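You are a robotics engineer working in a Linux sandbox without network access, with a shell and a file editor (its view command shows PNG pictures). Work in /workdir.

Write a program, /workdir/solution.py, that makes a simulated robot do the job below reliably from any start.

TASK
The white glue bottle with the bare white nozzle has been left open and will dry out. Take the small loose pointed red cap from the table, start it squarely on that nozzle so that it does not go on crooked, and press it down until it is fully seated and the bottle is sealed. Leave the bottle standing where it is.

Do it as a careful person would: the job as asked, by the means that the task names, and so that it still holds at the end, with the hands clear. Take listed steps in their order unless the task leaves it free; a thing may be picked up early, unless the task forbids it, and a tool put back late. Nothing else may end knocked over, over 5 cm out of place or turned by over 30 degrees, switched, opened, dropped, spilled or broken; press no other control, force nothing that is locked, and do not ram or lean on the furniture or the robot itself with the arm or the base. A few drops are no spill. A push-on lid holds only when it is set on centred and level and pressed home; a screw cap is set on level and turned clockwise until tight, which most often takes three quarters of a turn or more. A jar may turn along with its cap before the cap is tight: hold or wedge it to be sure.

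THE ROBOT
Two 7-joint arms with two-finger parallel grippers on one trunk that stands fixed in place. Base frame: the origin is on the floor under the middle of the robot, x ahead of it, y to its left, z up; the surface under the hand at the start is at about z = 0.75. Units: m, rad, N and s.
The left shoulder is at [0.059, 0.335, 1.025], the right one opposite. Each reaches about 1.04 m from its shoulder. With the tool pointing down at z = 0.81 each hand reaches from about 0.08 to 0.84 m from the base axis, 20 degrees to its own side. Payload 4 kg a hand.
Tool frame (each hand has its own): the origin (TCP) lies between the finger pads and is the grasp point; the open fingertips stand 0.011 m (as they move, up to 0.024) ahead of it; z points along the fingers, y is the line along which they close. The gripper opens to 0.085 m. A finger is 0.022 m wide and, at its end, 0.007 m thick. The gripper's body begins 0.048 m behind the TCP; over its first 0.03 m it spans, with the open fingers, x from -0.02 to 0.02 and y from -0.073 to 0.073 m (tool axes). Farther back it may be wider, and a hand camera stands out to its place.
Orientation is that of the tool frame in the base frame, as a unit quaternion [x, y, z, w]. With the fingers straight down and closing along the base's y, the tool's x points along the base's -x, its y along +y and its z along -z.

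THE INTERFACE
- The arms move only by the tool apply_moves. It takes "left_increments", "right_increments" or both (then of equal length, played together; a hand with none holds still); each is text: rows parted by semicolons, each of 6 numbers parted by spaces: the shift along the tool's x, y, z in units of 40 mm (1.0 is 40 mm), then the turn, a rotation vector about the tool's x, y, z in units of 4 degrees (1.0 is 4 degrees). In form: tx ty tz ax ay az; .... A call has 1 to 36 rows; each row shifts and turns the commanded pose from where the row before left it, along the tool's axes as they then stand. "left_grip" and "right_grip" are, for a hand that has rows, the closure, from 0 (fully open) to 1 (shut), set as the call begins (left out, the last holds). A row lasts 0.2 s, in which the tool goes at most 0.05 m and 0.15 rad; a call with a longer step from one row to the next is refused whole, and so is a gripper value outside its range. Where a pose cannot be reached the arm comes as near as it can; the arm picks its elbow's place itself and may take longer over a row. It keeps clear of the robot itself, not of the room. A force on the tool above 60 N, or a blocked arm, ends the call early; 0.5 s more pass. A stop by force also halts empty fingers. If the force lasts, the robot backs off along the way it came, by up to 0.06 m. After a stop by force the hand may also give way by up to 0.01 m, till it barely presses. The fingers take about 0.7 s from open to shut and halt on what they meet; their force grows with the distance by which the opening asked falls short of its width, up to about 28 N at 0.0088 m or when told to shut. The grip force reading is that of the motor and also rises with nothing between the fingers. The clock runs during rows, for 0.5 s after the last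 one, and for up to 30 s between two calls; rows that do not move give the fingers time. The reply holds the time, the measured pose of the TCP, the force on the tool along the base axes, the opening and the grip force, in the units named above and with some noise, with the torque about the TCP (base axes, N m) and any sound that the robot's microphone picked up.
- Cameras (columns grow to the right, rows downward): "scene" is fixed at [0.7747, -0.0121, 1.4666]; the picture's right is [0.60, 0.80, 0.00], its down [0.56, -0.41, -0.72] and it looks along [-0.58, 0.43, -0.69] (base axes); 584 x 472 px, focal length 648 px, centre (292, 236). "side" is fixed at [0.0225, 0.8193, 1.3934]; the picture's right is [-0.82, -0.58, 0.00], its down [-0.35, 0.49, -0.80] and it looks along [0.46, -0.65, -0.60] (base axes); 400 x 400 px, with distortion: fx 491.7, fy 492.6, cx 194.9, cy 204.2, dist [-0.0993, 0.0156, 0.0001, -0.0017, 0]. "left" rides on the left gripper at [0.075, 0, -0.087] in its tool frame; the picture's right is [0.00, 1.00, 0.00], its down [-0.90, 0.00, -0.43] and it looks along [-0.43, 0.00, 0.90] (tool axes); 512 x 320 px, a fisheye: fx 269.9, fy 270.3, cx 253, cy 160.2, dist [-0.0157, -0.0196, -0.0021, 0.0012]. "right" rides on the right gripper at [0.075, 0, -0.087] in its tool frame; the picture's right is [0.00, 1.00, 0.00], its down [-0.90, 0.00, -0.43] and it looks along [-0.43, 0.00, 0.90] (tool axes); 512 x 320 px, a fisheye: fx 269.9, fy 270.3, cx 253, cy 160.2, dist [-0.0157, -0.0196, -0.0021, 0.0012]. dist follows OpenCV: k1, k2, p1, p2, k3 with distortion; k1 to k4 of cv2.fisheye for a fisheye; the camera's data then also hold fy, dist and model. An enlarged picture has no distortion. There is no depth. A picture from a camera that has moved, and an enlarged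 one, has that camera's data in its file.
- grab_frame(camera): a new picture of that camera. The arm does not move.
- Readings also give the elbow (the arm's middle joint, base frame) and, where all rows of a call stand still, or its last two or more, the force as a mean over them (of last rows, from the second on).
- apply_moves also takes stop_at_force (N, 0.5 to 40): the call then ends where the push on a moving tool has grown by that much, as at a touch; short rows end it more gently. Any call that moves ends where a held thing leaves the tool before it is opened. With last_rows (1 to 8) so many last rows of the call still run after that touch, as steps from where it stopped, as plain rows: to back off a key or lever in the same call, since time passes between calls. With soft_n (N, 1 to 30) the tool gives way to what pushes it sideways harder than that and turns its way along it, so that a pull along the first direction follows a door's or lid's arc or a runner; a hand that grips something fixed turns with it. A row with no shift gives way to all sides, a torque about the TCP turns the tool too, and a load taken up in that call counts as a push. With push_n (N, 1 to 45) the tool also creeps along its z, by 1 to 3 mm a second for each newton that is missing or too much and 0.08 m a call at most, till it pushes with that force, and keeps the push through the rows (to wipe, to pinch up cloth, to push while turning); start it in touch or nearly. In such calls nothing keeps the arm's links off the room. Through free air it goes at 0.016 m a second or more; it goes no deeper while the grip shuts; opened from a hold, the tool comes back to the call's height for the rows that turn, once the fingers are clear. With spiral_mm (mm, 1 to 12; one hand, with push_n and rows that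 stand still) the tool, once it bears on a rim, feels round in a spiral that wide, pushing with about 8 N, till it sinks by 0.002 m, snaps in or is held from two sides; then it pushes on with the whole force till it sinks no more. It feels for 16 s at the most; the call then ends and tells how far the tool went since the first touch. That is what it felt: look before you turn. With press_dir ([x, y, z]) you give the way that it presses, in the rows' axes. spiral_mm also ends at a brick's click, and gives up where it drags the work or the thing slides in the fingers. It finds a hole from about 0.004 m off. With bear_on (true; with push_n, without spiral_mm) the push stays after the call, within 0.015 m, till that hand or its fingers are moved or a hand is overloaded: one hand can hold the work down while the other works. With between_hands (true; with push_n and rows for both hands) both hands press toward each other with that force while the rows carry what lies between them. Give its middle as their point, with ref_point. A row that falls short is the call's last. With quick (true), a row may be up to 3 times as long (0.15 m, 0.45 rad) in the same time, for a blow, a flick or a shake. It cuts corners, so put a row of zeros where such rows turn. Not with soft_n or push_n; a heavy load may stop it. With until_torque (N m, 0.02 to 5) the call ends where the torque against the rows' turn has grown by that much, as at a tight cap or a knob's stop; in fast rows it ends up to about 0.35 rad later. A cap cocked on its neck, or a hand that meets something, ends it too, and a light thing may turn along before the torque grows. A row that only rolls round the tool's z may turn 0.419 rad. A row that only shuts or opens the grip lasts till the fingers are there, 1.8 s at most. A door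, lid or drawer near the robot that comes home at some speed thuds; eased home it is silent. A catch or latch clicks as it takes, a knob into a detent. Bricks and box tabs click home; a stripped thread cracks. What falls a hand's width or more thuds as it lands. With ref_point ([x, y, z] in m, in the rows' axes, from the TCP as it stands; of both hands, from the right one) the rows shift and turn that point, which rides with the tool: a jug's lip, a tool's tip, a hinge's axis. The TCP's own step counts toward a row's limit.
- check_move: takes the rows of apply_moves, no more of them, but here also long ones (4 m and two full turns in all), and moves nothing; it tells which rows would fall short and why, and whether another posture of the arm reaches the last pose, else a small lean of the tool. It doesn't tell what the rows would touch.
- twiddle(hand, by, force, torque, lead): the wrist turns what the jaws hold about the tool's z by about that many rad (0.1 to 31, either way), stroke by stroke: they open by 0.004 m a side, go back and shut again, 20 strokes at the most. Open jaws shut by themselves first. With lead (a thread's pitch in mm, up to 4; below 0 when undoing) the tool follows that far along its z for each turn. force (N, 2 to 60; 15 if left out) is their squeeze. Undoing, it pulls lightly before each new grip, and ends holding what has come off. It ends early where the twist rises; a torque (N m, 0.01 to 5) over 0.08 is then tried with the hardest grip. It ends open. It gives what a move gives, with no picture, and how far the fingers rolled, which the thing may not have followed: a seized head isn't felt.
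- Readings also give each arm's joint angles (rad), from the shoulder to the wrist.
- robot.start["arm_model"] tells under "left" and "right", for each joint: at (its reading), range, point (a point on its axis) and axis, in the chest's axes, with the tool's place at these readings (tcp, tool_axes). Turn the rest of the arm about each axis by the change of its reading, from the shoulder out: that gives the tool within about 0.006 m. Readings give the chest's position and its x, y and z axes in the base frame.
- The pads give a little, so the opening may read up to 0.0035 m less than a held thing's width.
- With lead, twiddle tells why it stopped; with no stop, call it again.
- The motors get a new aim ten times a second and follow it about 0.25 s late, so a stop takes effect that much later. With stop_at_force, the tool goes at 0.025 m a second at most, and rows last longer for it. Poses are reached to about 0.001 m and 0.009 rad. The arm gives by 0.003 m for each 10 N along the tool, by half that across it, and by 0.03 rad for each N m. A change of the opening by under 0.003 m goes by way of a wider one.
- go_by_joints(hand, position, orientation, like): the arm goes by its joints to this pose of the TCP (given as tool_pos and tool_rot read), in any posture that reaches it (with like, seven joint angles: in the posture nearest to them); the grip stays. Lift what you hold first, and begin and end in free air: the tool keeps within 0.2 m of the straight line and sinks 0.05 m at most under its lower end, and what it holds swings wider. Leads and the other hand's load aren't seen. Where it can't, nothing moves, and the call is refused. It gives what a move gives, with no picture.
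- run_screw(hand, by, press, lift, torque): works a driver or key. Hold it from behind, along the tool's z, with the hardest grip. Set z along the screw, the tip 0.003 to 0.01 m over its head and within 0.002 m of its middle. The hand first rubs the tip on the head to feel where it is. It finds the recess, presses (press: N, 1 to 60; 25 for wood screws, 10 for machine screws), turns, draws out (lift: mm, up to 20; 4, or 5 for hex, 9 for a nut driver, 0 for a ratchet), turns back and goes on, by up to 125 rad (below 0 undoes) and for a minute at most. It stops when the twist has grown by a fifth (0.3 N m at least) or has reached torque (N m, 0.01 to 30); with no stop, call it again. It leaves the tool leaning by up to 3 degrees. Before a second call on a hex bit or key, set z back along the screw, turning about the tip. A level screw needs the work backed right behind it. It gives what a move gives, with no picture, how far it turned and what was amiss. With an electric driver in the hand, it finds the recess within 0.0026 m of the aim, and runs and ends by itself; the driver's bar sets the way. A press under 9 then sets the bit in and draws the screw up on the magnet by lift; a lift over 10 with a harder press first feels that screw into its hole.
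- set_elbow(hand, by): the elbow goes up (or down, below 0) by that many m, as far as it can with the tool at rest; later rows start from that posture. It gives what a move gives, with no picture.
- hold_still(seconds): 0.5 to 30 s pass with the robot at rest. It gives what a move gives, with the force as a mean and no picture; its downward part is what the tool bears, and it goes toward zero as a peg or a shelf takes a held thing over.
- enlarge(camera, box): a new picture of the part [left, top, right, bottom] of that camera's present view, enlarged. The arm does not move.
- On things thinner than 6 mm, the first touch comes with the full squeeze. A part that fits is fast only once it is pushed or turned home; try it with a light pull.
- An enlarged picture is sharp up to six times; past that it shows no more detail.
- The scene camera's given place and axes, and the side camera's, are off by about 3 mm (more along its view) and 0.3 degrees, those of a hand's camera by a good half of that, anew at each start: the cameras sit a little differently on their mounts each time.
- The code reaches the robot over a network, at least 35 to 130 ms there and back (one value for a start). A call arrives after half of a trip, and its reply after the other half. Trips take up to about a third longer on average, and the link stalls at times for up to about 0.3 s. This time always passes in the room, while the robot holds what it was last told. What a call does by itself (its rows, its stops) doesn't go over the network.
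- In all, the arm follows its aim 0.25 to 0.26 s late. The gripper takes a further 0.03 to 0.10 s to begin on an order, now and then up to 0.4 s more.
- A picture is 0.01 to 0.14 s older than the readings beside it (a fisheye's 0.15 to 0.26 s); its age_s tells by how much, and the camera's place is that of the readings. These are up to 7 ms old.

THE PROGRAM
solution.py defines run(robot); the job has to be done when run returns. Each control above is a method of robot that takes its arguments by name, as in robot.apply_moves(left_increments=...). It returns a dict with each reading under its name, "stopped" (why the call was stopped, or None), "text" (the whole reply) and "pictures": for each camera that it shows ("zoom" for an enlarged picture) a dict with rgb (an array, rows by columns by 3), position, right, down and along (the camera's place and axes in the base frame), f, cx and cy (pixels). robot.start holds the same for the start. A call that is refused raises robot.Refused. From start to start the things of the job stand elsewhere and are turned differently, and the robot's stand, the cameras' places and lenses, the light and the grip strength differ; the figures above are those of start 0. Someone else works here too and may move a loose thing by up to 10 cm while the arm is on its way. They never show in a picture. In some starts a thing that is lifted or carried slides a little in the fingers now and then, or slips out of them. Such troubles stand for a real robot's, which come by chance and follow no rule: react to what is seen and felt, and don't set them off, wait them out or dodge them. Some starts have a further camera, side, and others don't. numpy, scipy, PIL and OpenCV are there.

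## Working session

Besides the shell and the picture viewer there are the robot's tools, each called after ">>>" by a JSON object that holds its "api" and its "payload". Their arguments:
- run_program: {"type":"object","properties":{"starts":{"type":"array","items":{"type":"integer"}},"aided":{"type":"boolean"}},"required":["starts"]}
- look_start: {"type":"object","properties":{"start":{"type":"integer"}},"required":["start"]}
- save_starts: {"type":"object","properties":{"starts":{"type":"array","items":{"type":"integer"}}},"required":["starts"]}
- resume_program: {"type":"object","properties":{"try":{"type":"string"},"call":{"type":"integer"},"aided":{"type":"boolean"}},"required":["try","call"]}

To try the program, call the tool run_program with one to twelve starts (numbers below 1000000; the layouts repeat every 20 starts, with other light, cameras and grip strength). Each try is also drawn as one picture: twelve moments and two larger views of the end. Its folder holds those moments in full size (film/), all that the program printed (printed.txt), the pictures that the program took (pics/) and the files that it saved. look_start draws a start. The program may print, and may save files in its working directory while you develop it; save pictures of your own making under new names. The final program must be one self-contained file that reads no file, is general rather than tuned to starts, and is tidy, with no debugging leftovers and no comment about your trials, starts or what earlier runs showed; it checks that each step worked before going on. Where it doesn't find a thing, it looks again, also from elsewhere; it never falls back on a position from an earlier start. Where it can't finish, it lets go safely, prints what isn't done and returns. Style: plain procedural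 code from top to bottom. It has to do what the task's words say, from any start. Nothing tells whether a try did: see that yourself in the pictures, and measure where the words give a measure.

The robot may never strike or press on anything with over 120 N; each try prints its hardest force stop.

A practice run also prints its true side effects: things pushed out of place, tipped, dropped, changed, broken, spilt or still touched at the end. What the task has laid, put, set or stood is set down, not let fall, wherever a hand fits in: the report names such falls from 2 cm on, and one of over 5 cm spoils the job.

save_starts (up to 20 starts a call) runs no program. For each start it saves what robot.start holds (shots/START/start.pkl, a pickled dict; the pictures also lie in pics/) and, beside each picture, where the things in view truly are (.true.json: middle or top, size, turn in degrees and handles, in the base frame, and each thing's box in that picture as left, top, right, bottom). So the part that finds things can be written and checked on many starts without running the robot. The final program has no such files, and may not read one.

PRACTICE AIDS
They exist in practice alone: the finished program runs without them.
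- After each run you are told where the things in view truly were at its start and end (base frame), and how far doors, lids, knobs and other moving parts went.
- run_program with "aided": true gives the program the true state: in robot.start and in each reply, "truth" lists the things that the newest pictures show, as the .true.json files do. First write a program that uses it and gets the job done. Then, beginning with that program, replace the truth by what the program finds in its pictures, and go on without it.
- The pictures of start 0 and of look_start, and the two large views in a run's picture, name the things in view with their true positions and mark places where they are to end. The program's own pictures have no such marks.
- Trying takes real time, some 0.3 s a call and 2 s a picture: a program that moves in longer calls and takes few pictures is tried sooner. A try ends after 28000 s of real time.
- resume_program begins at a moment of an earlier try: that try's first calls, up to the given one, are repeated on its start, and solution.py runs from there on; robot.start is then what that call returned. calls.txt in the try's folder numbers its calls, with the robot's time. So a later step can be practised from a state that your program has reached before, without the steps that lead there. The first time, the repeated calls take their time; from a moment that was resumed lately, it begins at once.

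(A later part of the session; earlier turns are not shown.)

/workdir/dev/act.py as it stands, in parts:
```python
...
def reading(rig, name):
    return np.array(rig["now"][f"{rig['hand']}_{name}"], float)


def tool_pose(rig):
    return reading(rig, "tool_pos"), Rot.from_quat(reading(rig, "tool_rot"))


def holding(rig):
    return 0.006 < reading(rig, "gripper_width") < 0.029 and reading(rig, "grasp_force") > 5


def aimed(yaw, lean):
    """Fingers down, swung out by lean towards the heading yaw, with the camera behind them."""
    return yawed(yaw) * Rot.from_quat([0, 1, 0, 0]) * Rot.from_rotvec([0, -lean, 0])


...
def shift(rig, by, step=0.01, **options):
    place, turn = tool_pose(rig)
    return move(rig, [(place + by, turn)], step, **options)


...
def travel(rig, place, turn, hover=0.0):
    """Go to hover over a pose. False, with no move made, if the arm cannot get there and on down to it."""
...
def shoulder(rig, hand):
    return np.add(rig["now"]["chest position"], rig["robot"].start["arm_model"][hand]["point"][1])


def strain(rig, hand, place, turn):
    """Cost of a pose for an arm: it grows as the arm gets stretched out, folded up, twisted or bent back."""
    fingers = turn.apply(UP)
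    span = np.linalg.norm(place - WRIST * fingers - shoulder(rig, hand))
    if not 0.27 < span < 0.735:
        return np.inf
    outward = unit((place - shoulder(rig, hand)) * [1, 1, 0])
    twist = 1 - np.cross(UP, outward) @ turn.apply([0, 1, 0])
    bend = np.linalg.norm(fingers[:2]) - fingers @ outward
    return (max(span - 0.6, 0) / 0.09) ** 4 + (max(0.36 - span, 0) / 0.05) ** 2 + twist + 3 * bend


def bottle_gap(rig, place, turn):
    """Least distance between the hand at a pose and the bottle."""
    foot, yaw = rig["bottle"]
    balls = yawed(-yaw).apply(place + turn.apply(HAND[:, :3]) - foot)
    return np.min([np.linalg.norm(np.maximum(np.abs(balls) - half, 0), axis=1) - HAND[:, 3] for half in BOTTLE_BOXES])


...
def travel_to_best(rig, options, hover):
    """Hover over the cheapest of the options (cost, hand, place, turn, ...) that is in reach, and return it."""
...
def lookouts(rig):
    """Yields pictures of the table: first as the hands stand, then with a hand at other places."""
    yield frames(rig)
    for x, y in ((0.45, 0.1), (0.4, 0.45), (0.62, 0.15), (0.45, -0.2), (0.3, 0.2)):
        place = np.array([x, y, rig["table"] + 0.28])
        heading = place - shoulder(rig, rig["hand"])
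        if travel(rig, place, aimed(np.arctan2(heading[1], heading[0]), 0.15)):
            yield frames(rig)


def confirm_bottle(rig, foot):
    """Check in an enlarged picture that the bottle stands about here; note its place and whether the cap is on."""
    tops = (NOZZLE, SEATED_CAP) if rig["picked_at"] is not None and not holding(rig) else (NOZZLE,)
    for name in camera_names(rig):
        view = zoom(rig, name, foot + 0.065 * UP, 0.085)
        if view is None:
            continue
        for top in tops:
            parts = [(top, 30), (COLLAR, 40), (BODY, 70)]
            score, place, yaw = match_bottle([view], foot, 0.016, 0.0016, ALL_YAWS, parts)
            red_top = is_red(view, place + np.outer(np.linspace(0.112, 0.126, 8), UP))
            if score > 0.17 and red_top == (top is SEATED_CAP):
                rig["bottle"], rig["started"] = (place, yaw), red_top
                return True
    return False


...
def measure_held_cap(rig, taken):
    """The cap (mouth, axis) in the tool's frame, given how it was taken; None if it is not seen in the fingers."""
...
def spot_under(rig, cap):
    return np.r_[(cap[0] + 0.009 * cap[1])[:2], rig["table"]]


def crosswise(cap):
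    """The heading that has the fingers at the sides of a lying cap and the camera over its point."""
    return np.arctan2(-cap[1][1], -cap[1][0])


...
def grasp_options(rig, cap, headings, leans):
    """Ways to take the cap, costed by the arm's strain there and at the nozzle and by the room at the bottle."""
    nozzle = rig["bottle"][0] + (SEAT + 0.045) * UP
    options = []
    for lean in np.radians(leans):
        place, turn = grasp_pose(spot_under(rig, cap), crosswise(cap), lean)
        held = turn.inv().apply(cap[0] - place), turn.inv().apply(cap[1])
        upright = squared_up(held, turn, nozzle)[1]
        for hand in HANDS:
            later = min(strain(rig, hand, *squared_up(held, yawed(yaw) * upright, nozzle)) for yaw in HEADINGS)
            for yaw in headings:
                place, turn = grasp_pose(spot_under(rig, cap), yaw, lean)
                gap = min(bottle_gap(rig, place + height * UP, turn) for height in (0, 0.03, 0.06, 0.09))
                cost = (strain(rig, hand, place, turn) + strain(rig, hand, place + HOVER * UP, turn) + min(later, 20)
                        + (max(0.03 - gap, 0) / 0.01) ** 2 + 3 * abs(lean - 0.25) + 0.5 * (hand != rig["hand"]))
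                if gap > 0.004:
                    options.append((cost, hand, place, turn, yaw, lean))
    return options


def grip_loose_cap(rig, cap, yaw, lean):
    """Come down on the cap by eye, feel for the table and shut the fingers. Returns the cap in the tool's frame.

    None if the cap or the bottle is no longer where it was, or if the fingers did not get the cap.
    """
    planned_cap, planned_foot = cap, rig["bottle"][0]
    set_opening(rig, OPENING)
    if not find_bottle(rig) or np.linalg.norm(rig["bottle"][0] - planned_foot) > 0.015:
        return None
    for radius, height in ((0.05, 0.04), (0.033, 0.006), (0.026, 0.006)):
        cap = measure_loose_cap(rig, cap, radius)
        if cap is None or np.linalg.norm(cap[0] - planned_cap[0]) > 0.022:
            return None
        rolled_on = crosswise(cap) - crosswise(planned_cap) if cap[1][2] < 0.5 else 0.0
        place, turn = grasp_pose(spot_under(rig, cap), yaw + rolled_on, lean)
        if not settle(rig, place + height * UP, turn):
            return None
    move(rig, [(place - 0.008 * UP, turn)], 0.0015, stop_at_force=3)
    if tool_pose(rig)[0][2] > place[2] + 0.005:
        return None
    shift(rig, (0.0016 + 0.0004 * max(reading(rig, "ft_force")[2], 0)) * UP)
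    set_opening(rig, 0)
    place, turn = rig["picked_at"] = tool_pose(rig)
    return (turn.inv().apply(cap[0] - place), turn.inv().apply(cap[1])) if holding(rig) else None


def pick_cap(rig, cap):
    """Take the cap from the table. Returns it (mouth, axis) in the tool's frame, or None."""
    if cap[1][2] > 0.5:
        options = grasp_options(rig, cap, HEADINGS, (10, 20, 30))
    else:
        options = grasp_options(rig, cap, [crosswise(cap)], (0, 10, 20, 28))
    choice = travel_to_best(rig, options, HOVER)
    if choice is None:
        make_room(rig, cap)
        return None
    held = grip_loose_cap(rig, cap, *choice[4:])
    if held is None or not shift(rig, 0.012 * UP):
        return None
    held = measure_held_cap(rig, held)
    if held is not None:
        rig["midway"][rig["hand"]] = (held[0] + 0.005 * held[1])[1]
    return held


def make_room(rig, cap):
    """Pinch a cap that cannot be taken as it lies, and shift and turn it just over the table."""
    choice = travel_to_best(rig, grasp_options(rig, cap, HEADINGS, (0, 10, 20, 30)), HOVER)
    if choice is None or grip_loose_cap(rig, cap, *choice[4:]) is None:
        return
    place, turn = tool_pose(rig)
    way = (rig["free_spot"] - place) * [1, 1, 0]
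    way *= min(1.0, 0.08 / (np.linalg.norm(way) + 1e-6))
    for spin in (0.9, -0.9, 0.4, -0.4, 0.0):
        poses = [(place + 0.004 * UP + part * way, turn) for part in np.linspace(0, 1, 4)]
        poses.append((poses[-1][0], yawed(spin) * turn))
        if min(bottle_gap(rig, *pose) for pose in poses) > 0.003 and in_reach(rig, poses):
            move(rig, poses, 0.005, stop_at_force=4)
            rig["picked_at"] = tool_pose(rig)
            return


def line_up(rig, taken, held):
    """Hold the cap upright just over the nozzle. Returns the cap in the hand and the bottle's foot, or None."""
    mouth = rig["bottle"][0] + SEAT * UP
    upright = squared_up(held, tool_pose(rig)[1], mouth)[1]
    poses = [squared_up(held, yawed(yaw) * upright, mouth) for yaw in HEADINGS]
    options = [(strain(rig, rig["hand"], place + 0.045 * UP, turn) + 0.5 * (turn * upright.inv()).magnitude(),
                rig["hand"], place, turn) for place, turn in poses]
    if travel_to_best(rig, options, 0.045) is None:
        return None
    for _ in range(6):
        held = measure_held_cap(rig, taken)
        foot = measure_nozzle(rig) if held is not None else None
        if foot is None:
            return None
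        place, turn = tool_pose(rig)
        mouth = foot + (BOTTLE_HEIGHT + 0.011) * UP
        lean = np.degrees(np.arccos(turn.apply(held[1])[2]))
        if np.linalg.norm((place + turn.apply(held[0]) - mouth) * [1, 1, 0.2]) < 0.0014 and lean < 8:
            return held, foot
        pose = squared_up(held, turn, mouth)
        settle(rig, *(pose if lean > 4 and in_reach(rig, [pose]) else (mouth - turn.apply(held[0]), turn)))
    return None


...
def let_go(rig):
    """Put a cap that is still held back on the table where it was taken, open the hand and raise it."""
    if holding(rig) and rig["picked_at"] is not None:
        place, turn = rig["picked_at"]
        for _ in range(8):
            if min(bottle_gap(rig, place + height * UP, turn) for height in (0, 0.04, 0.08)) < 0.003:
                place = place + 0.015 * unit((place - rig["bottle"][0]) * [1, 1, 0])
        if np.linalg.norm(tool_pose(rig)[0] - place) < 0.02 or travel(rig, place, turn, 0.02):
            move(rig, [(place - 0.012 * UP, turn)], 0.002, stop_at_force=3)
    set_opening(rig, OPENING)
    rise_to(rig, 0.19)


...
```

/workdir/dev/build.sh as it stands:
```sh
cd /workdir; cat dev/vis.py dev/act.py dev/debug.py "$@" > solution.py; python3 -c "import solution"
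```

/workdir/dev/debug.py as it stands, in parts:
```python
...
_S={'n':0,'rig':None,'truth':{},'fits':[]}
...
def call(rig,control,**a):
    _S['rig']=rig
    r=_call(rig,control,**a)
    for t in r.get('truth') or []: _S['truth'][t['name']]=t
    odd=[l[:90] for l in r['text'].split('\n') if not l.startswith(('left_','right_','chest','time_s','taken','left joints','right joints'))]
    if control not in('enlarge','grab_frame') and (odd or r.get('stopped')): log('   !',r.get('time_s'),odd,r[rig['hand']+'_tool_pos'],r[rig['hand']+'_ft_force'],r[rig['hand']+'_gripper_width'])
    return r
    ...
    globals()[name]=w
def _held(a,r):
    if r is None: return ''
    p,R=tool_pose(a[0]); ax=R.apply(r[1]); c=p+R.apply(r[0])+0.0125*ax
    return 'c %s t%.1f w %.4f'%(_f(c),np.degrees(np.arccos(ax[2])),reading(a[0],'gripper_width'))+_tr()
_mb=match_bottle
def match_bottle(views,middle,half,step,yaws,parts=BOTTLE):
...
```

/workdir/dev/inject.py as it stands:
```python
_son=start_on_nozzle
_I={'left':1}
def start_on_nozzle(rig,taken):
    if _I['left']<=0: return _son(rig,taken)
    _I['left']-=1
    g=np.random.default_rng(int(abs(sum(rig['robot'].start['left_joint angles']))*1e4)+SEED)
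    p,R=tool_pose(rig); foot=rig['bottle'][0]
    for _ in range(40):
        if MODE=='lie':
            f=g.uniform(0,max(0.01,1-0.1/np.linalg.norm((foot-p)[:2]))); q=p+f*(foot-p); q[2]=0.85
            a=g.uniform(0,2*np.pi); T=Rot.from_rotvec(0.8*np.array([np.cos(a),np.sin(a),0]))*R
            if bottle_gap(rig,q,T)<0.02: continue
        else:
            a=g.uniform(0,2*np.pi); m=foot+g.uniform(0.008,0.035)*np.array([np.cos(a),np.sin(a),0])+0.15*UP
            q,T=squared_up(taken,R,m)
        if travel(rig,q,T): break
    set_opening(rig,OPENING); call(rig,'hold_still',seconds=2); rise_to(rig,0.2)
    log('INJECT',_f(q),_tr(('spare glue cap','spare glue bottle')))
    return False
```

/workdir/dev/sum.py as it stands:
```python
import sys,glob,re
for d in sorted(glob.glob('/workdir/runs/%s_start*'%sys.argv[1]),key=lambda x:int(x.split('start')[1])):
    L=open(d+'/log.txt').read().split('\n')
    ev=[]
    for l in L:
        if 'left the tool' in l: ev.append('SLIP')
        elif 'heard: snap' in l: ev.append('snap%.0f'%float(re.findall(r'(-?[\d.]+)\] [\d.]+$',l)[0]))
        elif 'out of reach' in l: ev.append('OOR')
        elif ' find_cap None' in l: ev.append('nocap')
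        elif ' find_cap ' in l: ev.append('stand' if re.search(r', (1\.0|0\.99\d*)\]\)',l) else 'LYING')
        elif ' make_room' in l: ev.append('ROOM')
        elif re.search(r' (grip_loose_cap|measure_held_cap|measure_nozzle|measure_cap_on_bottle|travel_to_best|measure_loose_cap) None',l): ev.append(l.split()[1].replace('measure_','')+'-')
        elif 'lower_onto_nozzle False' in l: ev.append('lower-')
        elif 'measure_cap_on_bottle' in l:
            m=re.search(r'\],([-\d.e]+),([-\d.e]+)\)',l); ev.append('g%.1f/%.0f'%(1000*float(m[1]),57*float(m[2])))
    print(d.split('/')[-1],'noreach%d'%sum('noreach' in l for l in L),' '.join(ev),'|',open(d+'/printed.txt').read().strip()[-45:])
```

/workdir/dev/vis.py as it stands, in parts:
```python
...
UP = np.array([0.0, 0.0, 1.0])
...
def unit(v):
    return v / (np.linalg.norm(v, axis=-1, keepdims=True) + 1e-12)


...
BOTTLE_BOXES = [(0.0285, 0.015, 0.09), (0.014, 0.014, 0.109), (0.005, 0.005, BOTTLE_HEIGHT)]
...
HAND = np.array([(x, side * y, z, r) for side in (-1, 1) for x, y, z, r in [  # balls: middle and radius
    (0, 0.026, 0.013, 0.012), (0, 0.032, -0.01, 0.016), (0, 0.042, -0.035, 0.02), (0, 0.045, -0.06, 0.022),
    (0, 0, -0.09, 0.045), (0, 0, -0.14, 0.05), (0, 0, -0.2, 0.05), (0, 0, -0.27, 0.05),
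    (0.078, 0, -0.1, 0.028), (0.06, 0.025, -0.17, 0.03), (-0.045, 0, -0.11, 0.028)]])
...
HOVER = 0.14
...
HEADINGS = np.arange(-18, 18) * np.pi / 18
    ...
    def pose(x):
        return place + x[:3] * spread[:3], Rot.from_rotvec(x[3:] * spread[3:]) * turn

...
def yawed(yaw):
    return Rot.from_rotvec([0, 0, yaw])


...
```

```bash
cd /workdir && python3 - <<'E'
p='dev/act.py'; s=open(p).read()
a=s.index("def pick_cap(rig, cap):"); b=s.index("def line_up(")
s=s[:a]+'''def pick_cap(rig, cap):
    """Take the cap from the table. Returns it (mouth, axis) in the tool's frame, or None."""
    choice = travel_to_best(rig, ways_to_take(rig, cap), HOVER)
    if choice is None:
        make_room(rig, cap)
        return None
    held = grip_loose_cap(rig, cap, *choice[4:])
    if held is None or not shift(rig, 0.012 * UP):
        return None
    held = measure_held_cap(rig, held)
    if held is not None:
        rig["midway"][rig["hand"]] = (held[0] + 0.005 * held[1])[1]
    return held


def make_room(rig, cap):
    """Move a cap that cannot be brought to the nozzle as it lies to a place and a turn from which it can."""
    options = []
    for cost, hand, place, turn, yaw, lean in grasp_options(rig, cap, HEADINGS, (0, 10, 20, 30)):
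        options.append((cost + 40 * (turn.apply([0, 1, 0]) @ cap[1]) ** 2, hand, place, turn, yaw, lean))
    choice = travel_to_best(rig, options, HOVER)
    held = grip_loose_cap(rig, cap, *choice[4:]) if choice is not None else None
    if held is None:
        return
    hand, facing = rig["hand"], tool_pose(rig)[1]
    options = []
    for spot in np.linspace(spot_under(rig, cap), rig["free_spot"], 4):
        for level in (yawed(spin) * facing for spin in HEADINGS[::2]):
            axis = level.apply(held[1])
            later = min((way[0] for way in ways_to_take(rig, (spot - 0.009 * axis + 0.007 * UP, axis))), default=np.inf)
            for lean in (0.0, 0.2, 0.4):
                swing = Rot.align_vectors([aimed(outward(rig, hand, spot), lean).apply(UP)], [level.apply(UP)])[0]
                turn = swing * level
                place = spot + 0.012 * UP - turn.apply(held[0] + 0.009 * held[1])
                if room_over(rig, place, turn) > 0.01:
                    cost = 2 * later + strain(rig, hand, place + HOVER * UP, turn) + 8 * swing.magnitude() ** 2
                    options.append((cost, hand, place, turn))
    choice = travel_to_best(rig, options, 0.02)
    if choice is not None:
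        rig["put_back"] = choice[2:]


'''+s[b:]
s=s.replace('rig["picked_at"]','rig["put_back"]').replace('"picked_at"','"put_back"')
s=s.replace('''def grip_loose_cap(rig''','''def ways_to_take(rig, cap):
    """The grasps from which a standing or a lying cap can be brought upright to the nozzle."""
    if cap[1][2] > 0.5:
        return grasp_options(rig, cap, HEADINGS, (10, 20, 30))
    return grasp_options(rig, cap, [crosswise(cap)], (0, 10, 20, 28))


def grip_loose_cap(rig''')
s=s.replace('''def strain(rig''','''def outward(rig, hand, place):
    """The heading from a hand's shoulder to a place."""
    way = place - shoulder(rig, hand)
    return np.arctan2(way[1], way[0])


def strain(rig''')
s=s.replace('''    outward = unit((place - shoulder(rig, hand)) * [1, 1, 0])
    twist = 1 - np.cross(UP, outward) @ turn.apply([0, 1, 0])
    bend = np.linalg.norm(fingers[:2]) - fingers @ outward
''','''    ahead = unit((place - shoulder(rig, hand)) * [1, 1, 0])
    twist = 1 - np.cross(UP, ahead) @ turn.apply([0, 1, 0])
    bend = np.linalg.norm(fingers[:2]) - fingers @ ahead
''')
s=s.replace('''        heading = place - shoulder(rig, rig["hand"])
        if travel(rig, place, aimed(np.arctan2(heading[1], heading[0]), 0.15)):
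''','''        if travel(rig, place, aimed(outward(rig, rig["hand"], place), 0.15)):
''')
s=s.replace('''def bottle_gap(rig, place, turn):
    """Least distance between the hand at a pose and the bottle."""
    foot, yaw = rig["bottle"]
    balls = yawed(-yaw).apply(place + turn.apply(HAND[:, :3]) - foot)
    return np.min([np.linalg.norm(np.maximum(np.abs(balls) - half, 0), axis=1) - HAND[:, 3] for half in BOTTLE_BOXES])
''','''def bottle_gap(rig, place, turn):
    """Least distance between the bottle and the hand as it comes straight down to a pose."""
    foot, yaw = rig["bottle"]
    balls = yawed(-yaw).apply(place + turn.apply(HAND[:, :3]) - foot) + np.arange(5)[:, None, None] * 0.025 * UP
    return np.min([np.linalg.norm(np.maximum(np.abs(balls) - half, 0), axis=2) - HAND[:, 3] for half in BOTTLE_BOXES])
''')
s=s.replace("room_over(","bottle_gap(")
s=s.replace("gap = min(bottle_gap(rig, place + height * UP, turn) for height in (0, 0.03, 0.06, 0.09))","gap = bottle_gap(rig, place, turn)")
s=s.replace("if min(bottle_gap(rig, place + height * UP, turn) for height in (0, 0.04, 0.08)) < 0.003:","if bottle_gap(rig, place, turn) < 0.003:")
s=s.replace('''"""Put a cap that is still held back on the table where it was taken, open the hand and raise it."""''','''"""Set a cap that is still held down on the table, open the hand and raise it."""''')
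open(p,'w').write(s)
p='dev/debug.py'; s=open(p).read()
s=s.replace("def _held(a,r):\n","""def _held(a,r):
    if _S['truth'] and holding(a[0]) and _S.get('zoom') is not None:
        v={k:x for k,x in _S['zoom'].items() if k in('rgb','position','right','down','along','f','cx','cy')}
        pickle.dump(dict(view=v,tool=tool_pose(a[0]),taken=a[1],width=reading(a[0],'gripper_width'),truth=_S['truth'].get('spare glue cap'),got=r),open('held%03d.pkl'%_S['n'],'wb'))
""")
s=s.replace("    for t in r.get('truth')","    if control=='enlarge': _S['zoom']=r['pictures']['zoom']\n    for t in r.get('truth')")
open(p,'w').write(s)
E
awk 'length>120{print FILENAME": "FNR}' dev/vis.py dev/act.py; echo "MODE='near'; SEED=0" > dev/mode.py; bash dev/build.sh dev/inject.py dev/mode.py
python3 - <<'E'
import sys,time,pickle; sys.path.insert(0,'/workdir')
import os; os.chdir('/tmp')
import solution as S, numpy as np
st=pickle.load(open('/workdir/shots/26/start.pkl','rb'))
class R: start=st
rig={'robot':R,'now':dict(st),'hand':'left','table':.75,'bottle':(np.array([.621,-.103,.75]),2.1)}
t=time.time()
for k in range(12):
    a=S.yawed(k*np.pi/6).apply([.993,0,-.12]); w=S.ways_to_take(rig,(np.array([.735,.042,.757]),a)); print(round(np.degrees(S.crosswise((0,a)))),min([(round(x[0],1),x[1]) for x in w],default=None))
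print(time.time()-t)
E
```

```text
-180 (np.float64(inf), 'left')
-150 (np.float64(inf), 'left')
-120 (np.float64(inf), 'left')
-90 (np.float64(8.4), 'left')
-60 (np.float64(3.5), 'left')
-30 (np.float64(2.4), 'left')
0 (np.float64(2.8), 'left')
30 (np.float64(4.1), 'right')
60 (np.float64(6.2), 'right')
90 (np.float64(12.6), 'right')
120 (np.float64(inf), 'left')
150 (np.float64(inf), 'left')
1.362356185913086
```

>>> {"api": "run_program", "payload": {"starts": [26,28,20,24,22,25,27,30], "aided": true}}

```text
start 26: the program ran to its end; ended at 169 s after 114 calls; force stops 0; side effects: none; picture: runs/017_start26/film.png
truly, at the start (base frame, m): spare glue bottle middle [0.621, -0.103, 0.814], turned 121.0 degrees; count key middle [0.712, -0.223, 0.804], slid to -0.0 (shut 0.0, open 0.006); batch card middle [0.624, -0.349, 0.75], turned -163.0 degrees; clear key middle [0.728, -0.207, 0.803], slid to -0.0 (shut 0.0, open 0.006); rubber stamp middle [0.62, -0.448, 0.789], turned 107.0 degrees; tally counter middle [0.721, -0.219, 0.773], turned 45.0 degrees; ink pad middle [0.527, -0.478, 0.758], turned 45.0 degrees
truly, at the end (base frame, m): spare glue bottle middle [0.621, -0.103, 0.814], turned 121.0 degrees; spare glue cap middle [0.621, -0.103, 0.872], turned 158.0 degrees; count key middle [0.712, -0.223, 0.804], slid to -0.0 (shut 0.0, open 0.006); clear key middle [0.728, -0.207, 0.803], slid to -0.0 (shut 0.0, open 0.006); tally counter middle [0.721, -0.219, 0.773], turned 45.0 degrees; paste cap middle [0.803, -0.147, 0.765], turned 67.0 degrees; batch card middle [0.624, -0.349, 0.75], turned -163.0 degrees; paper paste bottle middle [0.856, -0.169, 0.765], turned 67.0 degrees; tape roll middle [0.966, -0.11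, 0.802], turned to -0.0 degrees (shut 0.0, open 360.0); rubber stamp middle [0.62, -0.448, 0.789], turned 107.0 degrees; tape dispenser middle [0.953, -0.098, 0.782], turned 137.0 degrees
truly, parts that move: count key slides from 0 (shut) to 6 (open) mm: -0 at the start, -0 to -0 on the way, -0 at the end; clear key slides from 0 (shut) to 6 (open) mm: -0 at the start, -0 to -0 on the way, -0 at the end; tape roll turns from 0 (shut) to 360 (open) degrees: -0 at the start, -0 to -0 on the way, -0 at the end
The cap is seated and the bottle is sealed.

start 28: the program ran to its end; ended at 145 s after 107 calls; force stops 0; side effects: none; picture: runs/017_start28/film.png
truly, at the start (base frame, m): spare glue bottle middle [0.575, -0.189, 0.814], turned 43.0 degrees; batch card middle [0.624, -0.349, 0.75], turned -163.0 degrees; count key middle [0.712, -0.223, 0.804], slid to -0.0 (shut 0.0, open 0.006); rubber stamp middle [0.62, -0.448, 0.789], turned 107.0 degrees; clear key middle [0.728, -0.207, 0.803], slid to -0.0 (shut 0.0, open 0.006); ink pad middle [0.527, -0.478, 0.758], turned 45.0 degrees; tally counter middle [0.721, -0.219, 0.773], turned 45.0 degrees; spare glue cap middle [0.735, 0.042, 0.763], turned 45.0 degrees
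truly, at the end (base frame, m): spare glue bottle middle [0.575, -0.189, 0.814], turned 41.0 degrees; spare glue cap middle [0.575, -0.189, 0.872], turned 35.0 degrees; count key middle [0.712, -0.223, 0.804], slid to -0.0 (shut 0.0, open 0.006); clear key middle [0.728, -0.207, 0.803], slid to -0.0 (shut 0.0, open 0.006); tally counter middle [0.721, -0.219, 0.773], turned 45.0 degrees; batch card middle [0.624, -0.349, 0.75], turned -163.0 degrees; paste cap middle [0.803, -0.147, 0.765], turned 67.0 degrees; rubber stamp middle [0.62, -0.448, 0.789], turned 107.0 degrees; paper paste bottle middle [0.856, -0.169, 0.765], turned 67.0 degrees; ink pad middle [0.527, -0.478, 0.758], turned 45.0 degrees
truly, parts that move: count key slides from 0 (shut) to 6 (open) mm: -0 at the start, -0 to -0 on the way, -0 at the end; clear key slides from 0 (shut) to 6 (open) mm: -0 at the start, -0 to -0 on the way, -0 at the end; tape roll turns from 0 (shut) to 360 (open) degrees: -0 at the start, -0 to -0 on the way, -0 at the end
The cap is seated and the bottle is sealed.

start 20: the program ran to its end; ended at 211 s after 132 calls; force stops 0; side effects: none; picture: runs/017_start20/film.png
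truly, at the start (base frame, m): spare glue bottle middle [0.443, 0.293, 0.814], turned 27.0 degrees; clear key middle [0.561, 0.369, 0.803], slid to -0.0 (shut 0.0, open 0.006); spare glue cap middle [0.39, 0.55, 0.763], turned 90.0 degrees; count key middle [0.561, 0.346, 0.804], slid to -0.0 (shut 0.0, open 0.006); paste cap middle [0.572, 0.465, 0.765], turned 112.0 degrees; tally counter middle [0.565, 0.355, 0.773], turned 90.0 degrees; paper paste bottle middle [0.625, 0.486, 0.765], turned 112.0 degrees; tape roll middle [0.66, 0.606, 0.802], turned to -0.0 degrees (shut 0.0, open 360.0); tape dispenser middle [0.642, 0.605, 0.782], turned -178.0 degrees; ink pad middle [0.61, 0.035, 0.758], turned 90.0 degrees; batch card middle [0.588, 0.195, 0.75], turned -118.0 degrees; rubber stamp middle [0.655, 0.122, 0.789], turned 152.0 degrees; pen cap middle [0.643, 0.648, 0.757], turned 89.0 degrees; ballpoint pen middle [0.697, 0.653, 0.755], turned 89.0 degrees
truly, at the end (base frame, m): spare glue bottle middle [0.441, 0.292, 0.814], turned 27.0 degrees; spare glue cap middle [0.441, 0.292, 0.872], turned 127.0 degrees; count key middle [0.561, 0.346, 0.804], slid to -0.0 (shut 0.0, open 0.006); clear key middle [0.561, 0.369, 0.803], slid to -0.0 (shut 0.0, open 0.006); tally counter middle [0.565, 0.355, 0.773], turned 90.0 degrees; batch card middle [0.588, 0.195, 0.75], turned -118.0 degrees; paste cap middle [0.572, 0.465, 0.765], turned 112.0 degrees; rubber stamp middle [0.655, 0.122, 0.789], turned 152.0 degrees; paper paste bottle middle [0.625, 0.486, 0.765], turned 112.0 degrees; ink pad middle [0.61, 0.035, 0.758], turned 90.0 degrees; tape roll middle [0.66, 0.606, 0.802], turned to -0.0 degrees (shut 0.0, open 360.0); tape dispenser middle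 [0.642, 0.605, 0.782], turned -178.0 degrees
truly, parts that move: clear key slides from 0 (shut) to 6 (open) mm: -0 at the start, -0 to -0 on the way, -0 at the end; count key slides from 0 (shut) to 6 (open) mm: -0 at the start, -0 to -0 on the way, -0 at the end; tape roll turns from 0 (shut) to 360 (open) degrees: -0 at the start, -0 to -0 on the way, -0 at the end
The cap is seated and the bottle is sealed.

start 24: the program ran to its end; ended at 207 s after 134 calls; force stops 0; side effects: none; picture: runs/017_start24/film.png
truly, at the start (base frame, m): spare glue bottle middle [0.545, -0.221, 0.814], turned 37.0 degrees; rubber stamp middle [0.62, -0.448, 0.789], turned 107.0 degrees; ink pad middle [0.527, -0.477, 0.758], turned 45.0 degrees; batch card middle [0.624, -0.349, 0.75], turned -163.0 degrees; count key middle [0.712, -0.223, 0.804], slid to -0.0 (shut 0.0, open 0.006); spare glue cap middle [0.735, 0.042, 0.763], turned 45.0 degrees; clear key middle [0.728, -0.206, 0.803], slid to -0.0 (shut 0.0, open 0.006); tally counter middle [0.721, -0.219, 0.773], turned 45.0 degrees
truly, at the end (base frame, m): spare glue bottle middle [0.544, -0.223, 0.814], turned 36.0 degrees; spare glue cap middle [0.544, -0.223, 0.873], turned 54.0 degrees; count key middle [0.712, -0.223, 0.804], slid to -0.0 (shut 0.0, open 0.006); clear key middle [0.728, -0.206, 0.803], slid to -0.0 (shut 0.0, open 0.006); tally counter middle [0.721, -0.219, 0.773], turned 45.0 degrees; batch card middle [0.624, -0.349, 0.75], turned -163.0 degrees; rubber stamp middle [0.62, -0.448, 0.789], turned 107.0 degrees; paste cap middle [0.803, -0.147, 0.765], turned 67.0 degrees; ink pad middle [0.527, -0.477, 0.758], turned 45.0 degrees; paper paste bottle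 middle [0.856, -0.169, 0.765], turned 67.0 degrees
truly, parts that move: count key slides from 0 (shut) to 6 (open) mm: -0 at the start, -0 to -0 on the way, -0 at the end; clear key slides from 0 (shut) to 6 (open) mm: -0 at the start, -0 to -0 on the way, -0 at the end; tape roll turns from 0 (shut) to 360 (open) degrees: -0 at the start, -0 to -0 on the way, -0 at the end
The cap is seated and the bottle is sealed.

start 22: the program ran to its end; ended at 131 s after 93 calls; force stops 0; side effects: none; picture: runs/017_start22/film.png
truly, at the start (base frame, m): spare glue bottle middle [0.44, 0.232, 0.814], turned 85.0 degrees; clear key middle [0.561, 0.369, 0.803], slid to -0.0 (shut 0.0, open 0.006); paste cap middle [0.572, 0.465, 0.765], turned 112.0 degrees; count key middle [0.561, 0.346, 0.804], slid to -0.0 (shut 0.0, open 0.006); spare glue cap middle [0.39, 0.55, 0.763], turned 90.0 degrees; tape roll middle [0.66, 0.606, 0.802], turned to -0.0 degrees (shut 0.0, open 360.0); paper paste bottle middle [0.625, 0.486, 0.765], turned 112.0 degrees; tally counter middle [0.565, 0.355, 0.773], turned 90.0 degrees; ink pad middle [0.61, 0.035, 0.758], turned 90.0 degrees; tape dispenser middle [0.642, 0.605, 0.782], turned -178.0 degrees; batch card middle [0.588, 0.195, 0.75], turned -118.0 degrees; rubber stamp middle [0.655, 0.122, 0.789], turned 152.0 degrees; pen cap middle [0.643, 0.648, 0.757], turned 89.0 degrees; ballpoint pen middle [0.697, 0.653, 0.755], turned 89.0 degrees; clear plastic bag middle [0.674, 0.768, 0.772]; banded pouch stack middle [0.698, 0.754, 0.774], turned 90.0 degrees
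truly, at the end (base frame, m): spare glue bottle middle [0.439, 0.232, 0.814], turned 84.0 degrees; spare glue cap middle [0.439, 0.232, 0.872], turned 100.0 degrees; count key middle [0.561, 0.346, 0.804], slid to -0.0 (shut 0.0, open 0.006); clear key middle [0.561, 0.369, 0.803], slid to -0.0 (shut 0.0, open 0.006); tally counter middle [0.565, 0.355, 0.773], turned 90.0 degrees; batch card middle [0.588, 0.195, 0.75], turned -118.0 degrees; rubber stamp middle [0.655, 0.122, 0.789], turned 152.0 degrees; paste cap middle [0.572, 0.465, 0.765], turned 112.0 degrees; ink pad middle [0.61, 0.035, 0.758], turned 90.0 degrees; paper paste bottle middle [0.625, 0.486, 0.765], turned 112.0 degrees
truly, parts that move: clear key slides from 0 (shut) to 6 (open) mm: -0 at the start, -0 to -0 on the way, -0 at the end; count key slides from 0 (shut) to 6 (open) mm: -0 at the start, -0 to -0 on the way, -0 at the end; tape roll turns from 0 (shut) to 360 (open) degrees: -0 at the start, -0 to -0 on the way, -0 at the end
The cap is seated and the bottle is sealed.

start 25: the program ran to its end; ended at 251 s after 159 calls; force stops 0; side effects: none; picture: runs/017_start25/film.png
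truly, at the start (base frame, m): spare glue bottle middle [0.675, -0.019, 0.814], turned 24.0 degrees; count key middle [0.712, -0.223, 0.804], slid to -0.0 (shut 0.0, open 0.006); clear key middle [0.728, -0.207, 0.803], slid to -0.0 (shut 0.0, open 0.006); tally counter middle [0.721, -0.219, 0.773], turned 45.0 degrees; batch card middle [0.624, -0.349, 0.75], turned -163.0 degrees; rubber stamp middle [0.62, -0.448, 0.789], turned 107.0 degrees; spare glue cap middle [0.735, 0.042, 0.763], turned 45.0 degrees; paste cap middle [0.803, -0.147, 0.765], turned 67.0 degrees; ink pad middle [0.527, -0.478, 0.758], turned 45.0 degrees; paper paste bottle middle [0.856, -0.169, 0.765], turned 67.0 degrees
truly, at the end (base frame, m): spare glue bottle middle [0.675, -0.019, 0.814], turned 24.0 degrees; spare glue cap middle [0.675, -0.019, 0.872], turned -171.0 degrees; clear key middle [0.728, -0.207, 0.803], slid to -0.0 (shut 0.0, open 0.006); count key middle [0.712, -0.223, 0.804], slid to -0.0 (shut 0.0, open 0.006); paste cap middle [0.803, -0.147, 0.765], turned 67.0 degrees; tally counter middle [0.721, -0.219, 0.773], turned 45.0 degrees; paper paste bottle middle [0.856, -0.169, 0.765], turned 67.0 degrees; tape roll middle [0.966, -0.11, 0.802], turned to -0.0 degrees (shut 0.0, open 360.0); tape dispenser middle [0.953, -0.098, 0.782], turned 137.0 degrees; ink pad middle [0.527, -0.478, 0.758], turned 45.0 degrees; batch card middle [0.624, -0.349, 0.75], turned -163.0 degrees; rubber stamp middle [0.62, -0.448, 0.789], turned 107.0 degrees
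truly, parts that move: count key slides from 0 (shut) to 6 (open) mm: -0 at the start, -0 to -0 on the way, -0 at the end; clear key slides from 0 (shut) to 6 (open) mm: -0 at the start, -0 to -0 on the way, -0 at the end; tape roll turns from 0 (shut) to 360 (open) degrees: -0 at the start, -0 to -0 on the way, -0 at the end
The cap is seated and the bottle is sealed.

start 27: the program ran to its end; ended at 199 s after 135 calls; force stops 0; side effects: none; picture: runs/017_start27/film.png
truly, at the start (base frame, m): spare glue bottle middle [0.496, -0.214, 0.814], turned -148.0 degrees; rubber stamp middle [0.585, -0.483, 0.789], turned 107.0 degrees; batch card middle [0.589, -0.384, 0.75], turned -163.0 degrees; count key middle [0.677, -0.258, 0.804], slid to -0.0 (shut 0.0, open 0.006); ink pad middle [0.492, -0.513, 0.758], turned 45.0 degrees; clear key middle [0.693, -0.242, 0.803], slid to -0.0 (shut 0.0, open 0.006); tally counter middle [0.686, -0.255, 0.773], turned 45.0 degrees; spare glue cap middle [0.7, 0.007, 0.763], turned 45.0 degrees; banded sleeve middle [0.825, -0.525, 0.789]; banded sleeve middle [0.825, -0.524, 0.787]; bundle's top sleeve middle [0.826, -0.527, 0.79]; banded sleeve middle [0.826, -0.528, 0.789]; paste cap middle [0.768, -0.182, 0.765], turned 67.0 degrees; green rubber band middle [0.833, -0.529, 0.781]; large sleeve bundle middle [0.837, -0.527, 0.769], turned 45.0 degrees; paper paste bottle middle [0.821, -0.205, 0.765], turned 67.0 degrees
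truly, at the end (base frame, m): spare glue bottle middle [0.496, -0.214, 0.814], turned -148.0 degrees; spare glue cap middle [0.496, -0.214, 0.872], turned 63.0 degrees; count key middle [0.677, -0.258, 0.804], slid to -0.0 (shut 0.0, open 0.006); clear key middle [0.693, -0.242, 0.803], slid to -0.0 (shut 0.0, open 0.006); tally counter middle [0.686, -0.255, 0.773], turned 45.0 degrees; batch card middle [0.589, -0.384, 0.75], turned -163.0 degrees; rubber stamp middle [0.585, -0.483, 0.789], turned 107.0 degrees; paste cap middle [0.768, -0.182, 0.765], turned 67.0 degrees; ink pad middle [0.492, -0.513, 0.758], turned 45.0 degrees; paper paste bottle middle [0.821, -0.205, 0.765], turned 67.0 degrees
truly, parts that move: count key slides from 0 (shut) to 6 (open) mm: -0 at the start, -0 to -0 on the way, -0 at the end; clear key slides from 0 (shut) to 6 (open) mm: -0 at the start, -0 to -0 on the way, -0 at the end; tape roll turns from 0 (shut) to 360 (open) degrees: -0 at the start, -0 to -0 on the way, -0 at the end
The cap is seated and the bottle is sealed.

start 30: the program ran to its end; ended at 138 s after 133 calls; force stops 0; side effects: spare glue/cap tipped; spare glue/cap on the floor; picture: runs/017_start30/film.png
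truly, at the start (base frame, m): spare glue bottle middle [0.599, 0.131, 0.814], turned -157.0 degrees; count key middle [0.677, -0.117, 0.804], slid to -0.0 (shut 0.0, open 0.006); clear key middle [0.693, -0.101, 0.803], slid to -0.0 (shut 0.0, open 0.006); batch card middle [0.589, -0.243, 0.75], turned -163.0 degrees; tally counter middle [0.686, -0.113, 0.773], turned 45.0 degrees; rubber stamp middle [0.585, -0.342, 0.789], turned 107.0 degrees; ink pad middle [0.492, -0.372, 0.758], turned 45.0 degrees; paste cap middle [0.768, -0.041, 0.765], turned 67.0 degrees; spare glue cap middle [0.7, 0.148, 0.763], turned 45.0 degrees
truly, at the end (base frame, m): spare glue bottle middle [0.599, 0.131, 0.814], turned -157.0 degrees; ink pad middle [0.492, -0.372, 0.758], turned 45.0 degrees; rubber stamp middle [0.585, -0.342, 0.789], turned 107.0 degrees
truly, parts that move: count key slides from 0 (shut) to 6 (open) mm: -0 at the start, -0 to -0 on the way, -0 at the end; clear key slides from 0 (shut) to 6 (open) mm: -0 at the start, -0 to -0 on the way, -0 at the end; tape roll turns from 0 (shut) to 360 (open) degrees: -0 at the start, -0 to -0 on the way, -0 at the end
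Not done: the red cap was not found, so the bottle is still open.
```

```bash
cd /workdir && python3 dev/sum.py 017
```

```text
017_start20 noreach0 stand LYING travel_to_best- ROOM LYING g1.9/1 snap8 g0.6/1 | The cap is seated and the bottle is sealed.
017_start22 noreach0 stand SLIP stand g1.6/1 snap10 g0.2/0 | The cap is seated and the bottle is sealed.
017_start24 noreach2 stand LYING grip_loose_cap- LYING g1.7/2 snap9 g2.1/3 | The cap is seated and the bottle is sealed.
017_start25 noreach2 stand SLIP LYING travel_to_best- ROOM LYING g2.0/1 snap10 g0.6/1 | The cap is seated and the bottle is sealed.
017_start26 noreach0 stand LYING g1.7/1 snap9 g0.3/1 | The cap is seated and the bottle is sealed.
017_start27 noreach3 stand LYING g1.7/1 g1.7/1 snap0 g-0.1/2 | The cap is seated and the bottle is sealed.
017_start28 noreach0 stand SLIP stand g1.7/2 snap10 g0.2/1 | The cap is seated and the bottle is sealed.
017_start30 noreach0 stand nocap nocap | p was not found, so the bottle is still open.
```

```bash
cd /workdir && grep -v "^     match\|resting_fits" runs/017_start24/log.txt | cut -c1-260 | tail -32; echo; grep -v "^     match\|resting_fits" runs/017_start27/log.txt | cut -c1-260 | tail -18
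```

```text
     noreach left ([0.6654, -0.1263, 0.7764],R[0.08, -0.46, -0.88]) 10 (row 6: joint 7 at its end (1 is at the shoulder); short by 0.02 m and 0.157 rad
76.5 travel_to_best (4.89,left,[0.6654, -0.1263, 0.7764],R[0.08, -0.46, -0.88],-1.4,0.489)  [0.6654, -0.1255, 0.9154][0.4, 0.2, -0.3] T [0.662, -0.132, 0.756] t97
78.1 measure_loose_cap ([0.6631, -0.1453, 0.7547],[-0.1683, 0.9781, -0.1223])   T [0.662, -0.132, 0.756] t97
86.0 measure_loose_cap ([0.6629, -0.1448, 0.7568],[-0.1685, 0.9779, -0.1238])   T [0.662, -0.132, 0.756] t97
92.3 measure_loose_cap ([0.6629, -0.1448, 0.7572],[-0.1669, 0.9779, -0.1263])   T [0.662, -0.132, 0.756] t97
   ! 97.2 ['stopped in row 8 (left hand): the force on the tool changed by as much as was asked; the c'] [0.6608, -0.1266, 0.7753] [0.3, -0.2, 1.8] 0.0364
101.5 grip_loose_cap None  [0.6602, -0.1266, 0.7774][-0.3, 0.0, -0.1] T [0.693, -0.159, 0.756] t97
106.3 let_go None  [0.6606, -0.1265, 0.9405][-1.2, 0.4, 0.5] T [0.693, -0.159, 0.756] t97
106.3 find_cap ([0.6856, -0.1612, 0.7557],[0.9733, 0.1955, -0.1202])   T [0.693, -0.159, 0.756] t97
     noreach right ([0.6944, -0.1594, 0.774],R[0.0, 0.0, -1.0]) 10 (row 4: joint 6, 7 at its end (1 is at the shoulder); short by 0.076 m and 0.471
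127.0 travel_to_best (8.69,right,[0.6944, -0.1594, 0.774],R[0.0, 0.0, -1.0],-2.94,0)  [0.6936, -0.1592, 0.9147][-0.7, 0.0, -1.0] T [0.693, -0.159, 0.756] t97
129.1 measure_loose_cap ([0.6794, -0.1612, 0.7511],[0.9708, 0.2057, -0.1236])   T [0.693, -0.159, 0.756] t97
134.9 measure_loose_cap ([0.6798, -0.1613, 0.7529],[0.9709, 0.2048, -0.1245])   T [0.693, -0.159, 0.756] t97
138.7 measure_loose_cap ([0.6798, -0.161, 0.7532],[0.9708, 0.2049, -0.1245])   T [0.693, -0.159, 0.756] t97
   ! 140.8 ['stopped in row 6 (right hand): the force on the tool changed by as much as was asked; the '] [0.6887, -0.1588, 0.7748] [-1.0, 0.3, 0.4] 0.0364
145.2 grip_loose_cap ([-0.009, 0.0001, 0.0227],[0.9922, 0.0022, 0.1245])  [0.6886, -0.159, 0.7759][0.0, -0.4, 0.1] T [0.693, -0.158, 0.759] t98
146.6 measure_held_cap ([-0.0084, -0.001, 0.0193],[0.9903, 0.056, 0.1273]) #23 sh 81 73 80 81 66 81 83 c [0.6921, -0.1579, 0.7677] t97.3 w 0.0164 T [0.693, -0.159, 0.771] t98
155.3 travel_to_best (2.93,right,[0.5356, -0.2375, 0.8645],R[0.65, 0.75, 0.13])  [0.5352, -0.2377, 0.9096][-0.1, -0.4, 0.0] T [0.546, -0.226, 0.916] t2
155.3 measure_held_cap ([-0.0089, -0.0014, 0.0171],[0.9907, 0.0887, 0.1027]) #24 sh 83 85 82 84 80 85 86 c [0.5466, -0.224, 0.9154] t2.3 w 0.0164 T [0.546, -0.226, 0.916] t2
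155.3 measure_nozzle [0.5458, -0.2186, 0.7486] #25 sh 87  T [0.545, -0.221, 0.814] t0
159.0 measure_held_cap ([-0.0088, -0.0011, 0.0175],[0.9917, 0.0797, 0.1013]) #26 sh 83 87 83 85 86 83 86 c [0.5457, -0.219, 0.9009] t2.0 w 0.0164 T [0.545, -0.221, 0.901] t2
159.0 measure_nozzle [0.546, -0.2184, 0.7488] #27 sh 86  T [0.545, -0.221, 0.814] t0
   ! 165.6 ['stopped in row 3 (right hand): the force on the tool changed by as much as was asked; the '] [0.5342, -0.2327, 0.8699] [0.1, -0.8, 0.1] 0.0164
166.7 lower_onto_nozzle True  [0.5342, -0.2328, 0.8699][0.6, -0.7, 0.5] T [0.546, -0.221, 0.876] t2
178.3 travel_to_best (1.05,right,[0.5395, -0.2195, 0.8899],R[0.34, 0.06, -0.94],0.175,0.349)  [0.5402, -0.2191, 0.9297][0.5, 0.1, 0.9] T [0.545, -0.221, 0.873] t0
178.3 measure_cap_on_bottle ([0.5464, -0.2225, 0.7467],0.00174,0.0299) #28 sh 90 99  T [0.545, -0.221, 0.873] t0
   ! 190.7 ['heard: snap'] [0.5403, -0.2223, 0.8854] [0.0, -0.7, 9.4] 0.0155
   ! 196.7 ['heard: pop'] [0.5392, -0.2242, 0.8862] [-0.2, 0.5, 3.2] 0.0155
197.9 press_home None  [0.5397, -0.2233, 0.8861][-0.5, -0.8, 2.4] T [0.545, -0.222, 0.873] t0
201.7 measure_cap_on_bottle ([0.545, -0.2241, 0.7467],0.00214,0.0468) #29 sh 85 99  T [0.544, -0.223, 0.873] t0
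201.7 seat_cap True  [0.5398, -0.2221, 0.9267][0.5, -0.8, -1.1] T [0.544, -0.223, 0.873] t0
204.8 let_go None  [0.5405, -0.2216, 0.9398][0.7, 0.2, -0.3] T [0.544, -0.223, 0.873] t0

     noreach right ([0.4826, -0.2053, 0.8652],R[0.88, -0.45, 0.12]) 16 (row 6: joint 7 at its end (1 is at the shoulder); short by 0.008 m and 0.244 ra
114.2 travel_to_best (3.7,right,[0.4848, -0.2021, 0.8652],R[0.79, -0.6, 0.12])  [0.4853, -0.2024, 0.9082][-1.0, -0.6, 0.0] T [0.5, -0.213, 0.916] t2
114.2 measure_held_cap ([-0.0092, 0.0014, 0.0206],[0.991, -0.0347, 0.1293]) #17 sh 85 73 88 67 65 87 75 c [0.502, -0.2162, 0.9141] t3.4 w 0.0155 T [0.5, -0.213, 0.916] t2
114.2 measure_nozzle [0.498, -0.2176, 0.7482] #18 sh 85  T [0.496, -0.214, 0.814] t0
117.9 measure_held_cap ([-0.01, 0.0013, 0.0206],[0.9922, -0.0345, 0.12]) #19 sh 84 72 85 71 65 85 69 c [0.4988, -0.2167, 0.8997] t3.4 w 0.0155 T [0.496, -0.213, 0.902] t2
117.9 measure_nozzle [0.4984, -0.2175, 0.7478] #20 sh 80  T [0.496, -0.214, 0.814] t0
   ! 124.3 ['stopped in row 4 (right hand): the force on the tool changed by as much as was asked; the '] [0.482, -0.2029, 0.8693] [0.8, 0.3, 1.1] 0.0155
125.4 lower_onto_nozzle True  [0.482, -0.2029, 0.8694][0.0, 0.1, 0.6] T [0.496, -0.213, 0.877] t2
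     noreach right ([0.4922, -0.2198, 0.8899],R[0.32, 0.12, -0.94]) 9 (row 2: the arm would meet the robot's body; short by 0.011 m and 0.175 rad; ano
140.6 travel_to_best (1.06,right,[0.4922, -0.2198, 0.8899],R[0.32, 0.12, -0.94],0.349,0.349)  [0.4945, -0.2197, 0.9302][0.0, -0.2, -0.4] T [0.496, -0.214, 0.873] t0
140.6 measure_cap_on_bottle ([0.4981, -0.2119, 0.747],0.0017,0.0222) #21 sh 93 100  T [0.496, -0.214, 0.873] t0
165.9 press_home None  [0.4921, -0.2142, 0.8856][1.0, -1.3, 2.9] T [0.495, -0.213, 0.872] t2
169.9 measure_cap_on_bottle ([0.4983, -0.212, 0.747],0.00171,0.0249) #22 sh 90 100  T [0.496, -0.214, 0.873] t0
190.4 press_home None  [0.4927, -0.2154, 0.8855][0.4, 0.9, 2.6] T [0.495, -0.214, 0.872] t1
   ! 192.2 ['heard: snap'] [0.4924, -0.2154, 0.8846] [-0.7, -0.1, 0.2] 0.036
194.2 measure_cap_on_bottle ([0.4982, -0.212, 0.7468],-8.86e-05,0.0301) #23 sh 90 94  T [0.496, -0.214, 0.872] t0
194.2 seat_cap True  [0.4917, -0.2145, 0.9269][0.1, -0.1, 0.7] T [0.496, -0.214, 0.872] t0
197.3 let_go None  [0.4918, -0.2151, 0.9398][-0.2, 0.8, -0.1] T [0.496, -0.214, 0.872] t0
```

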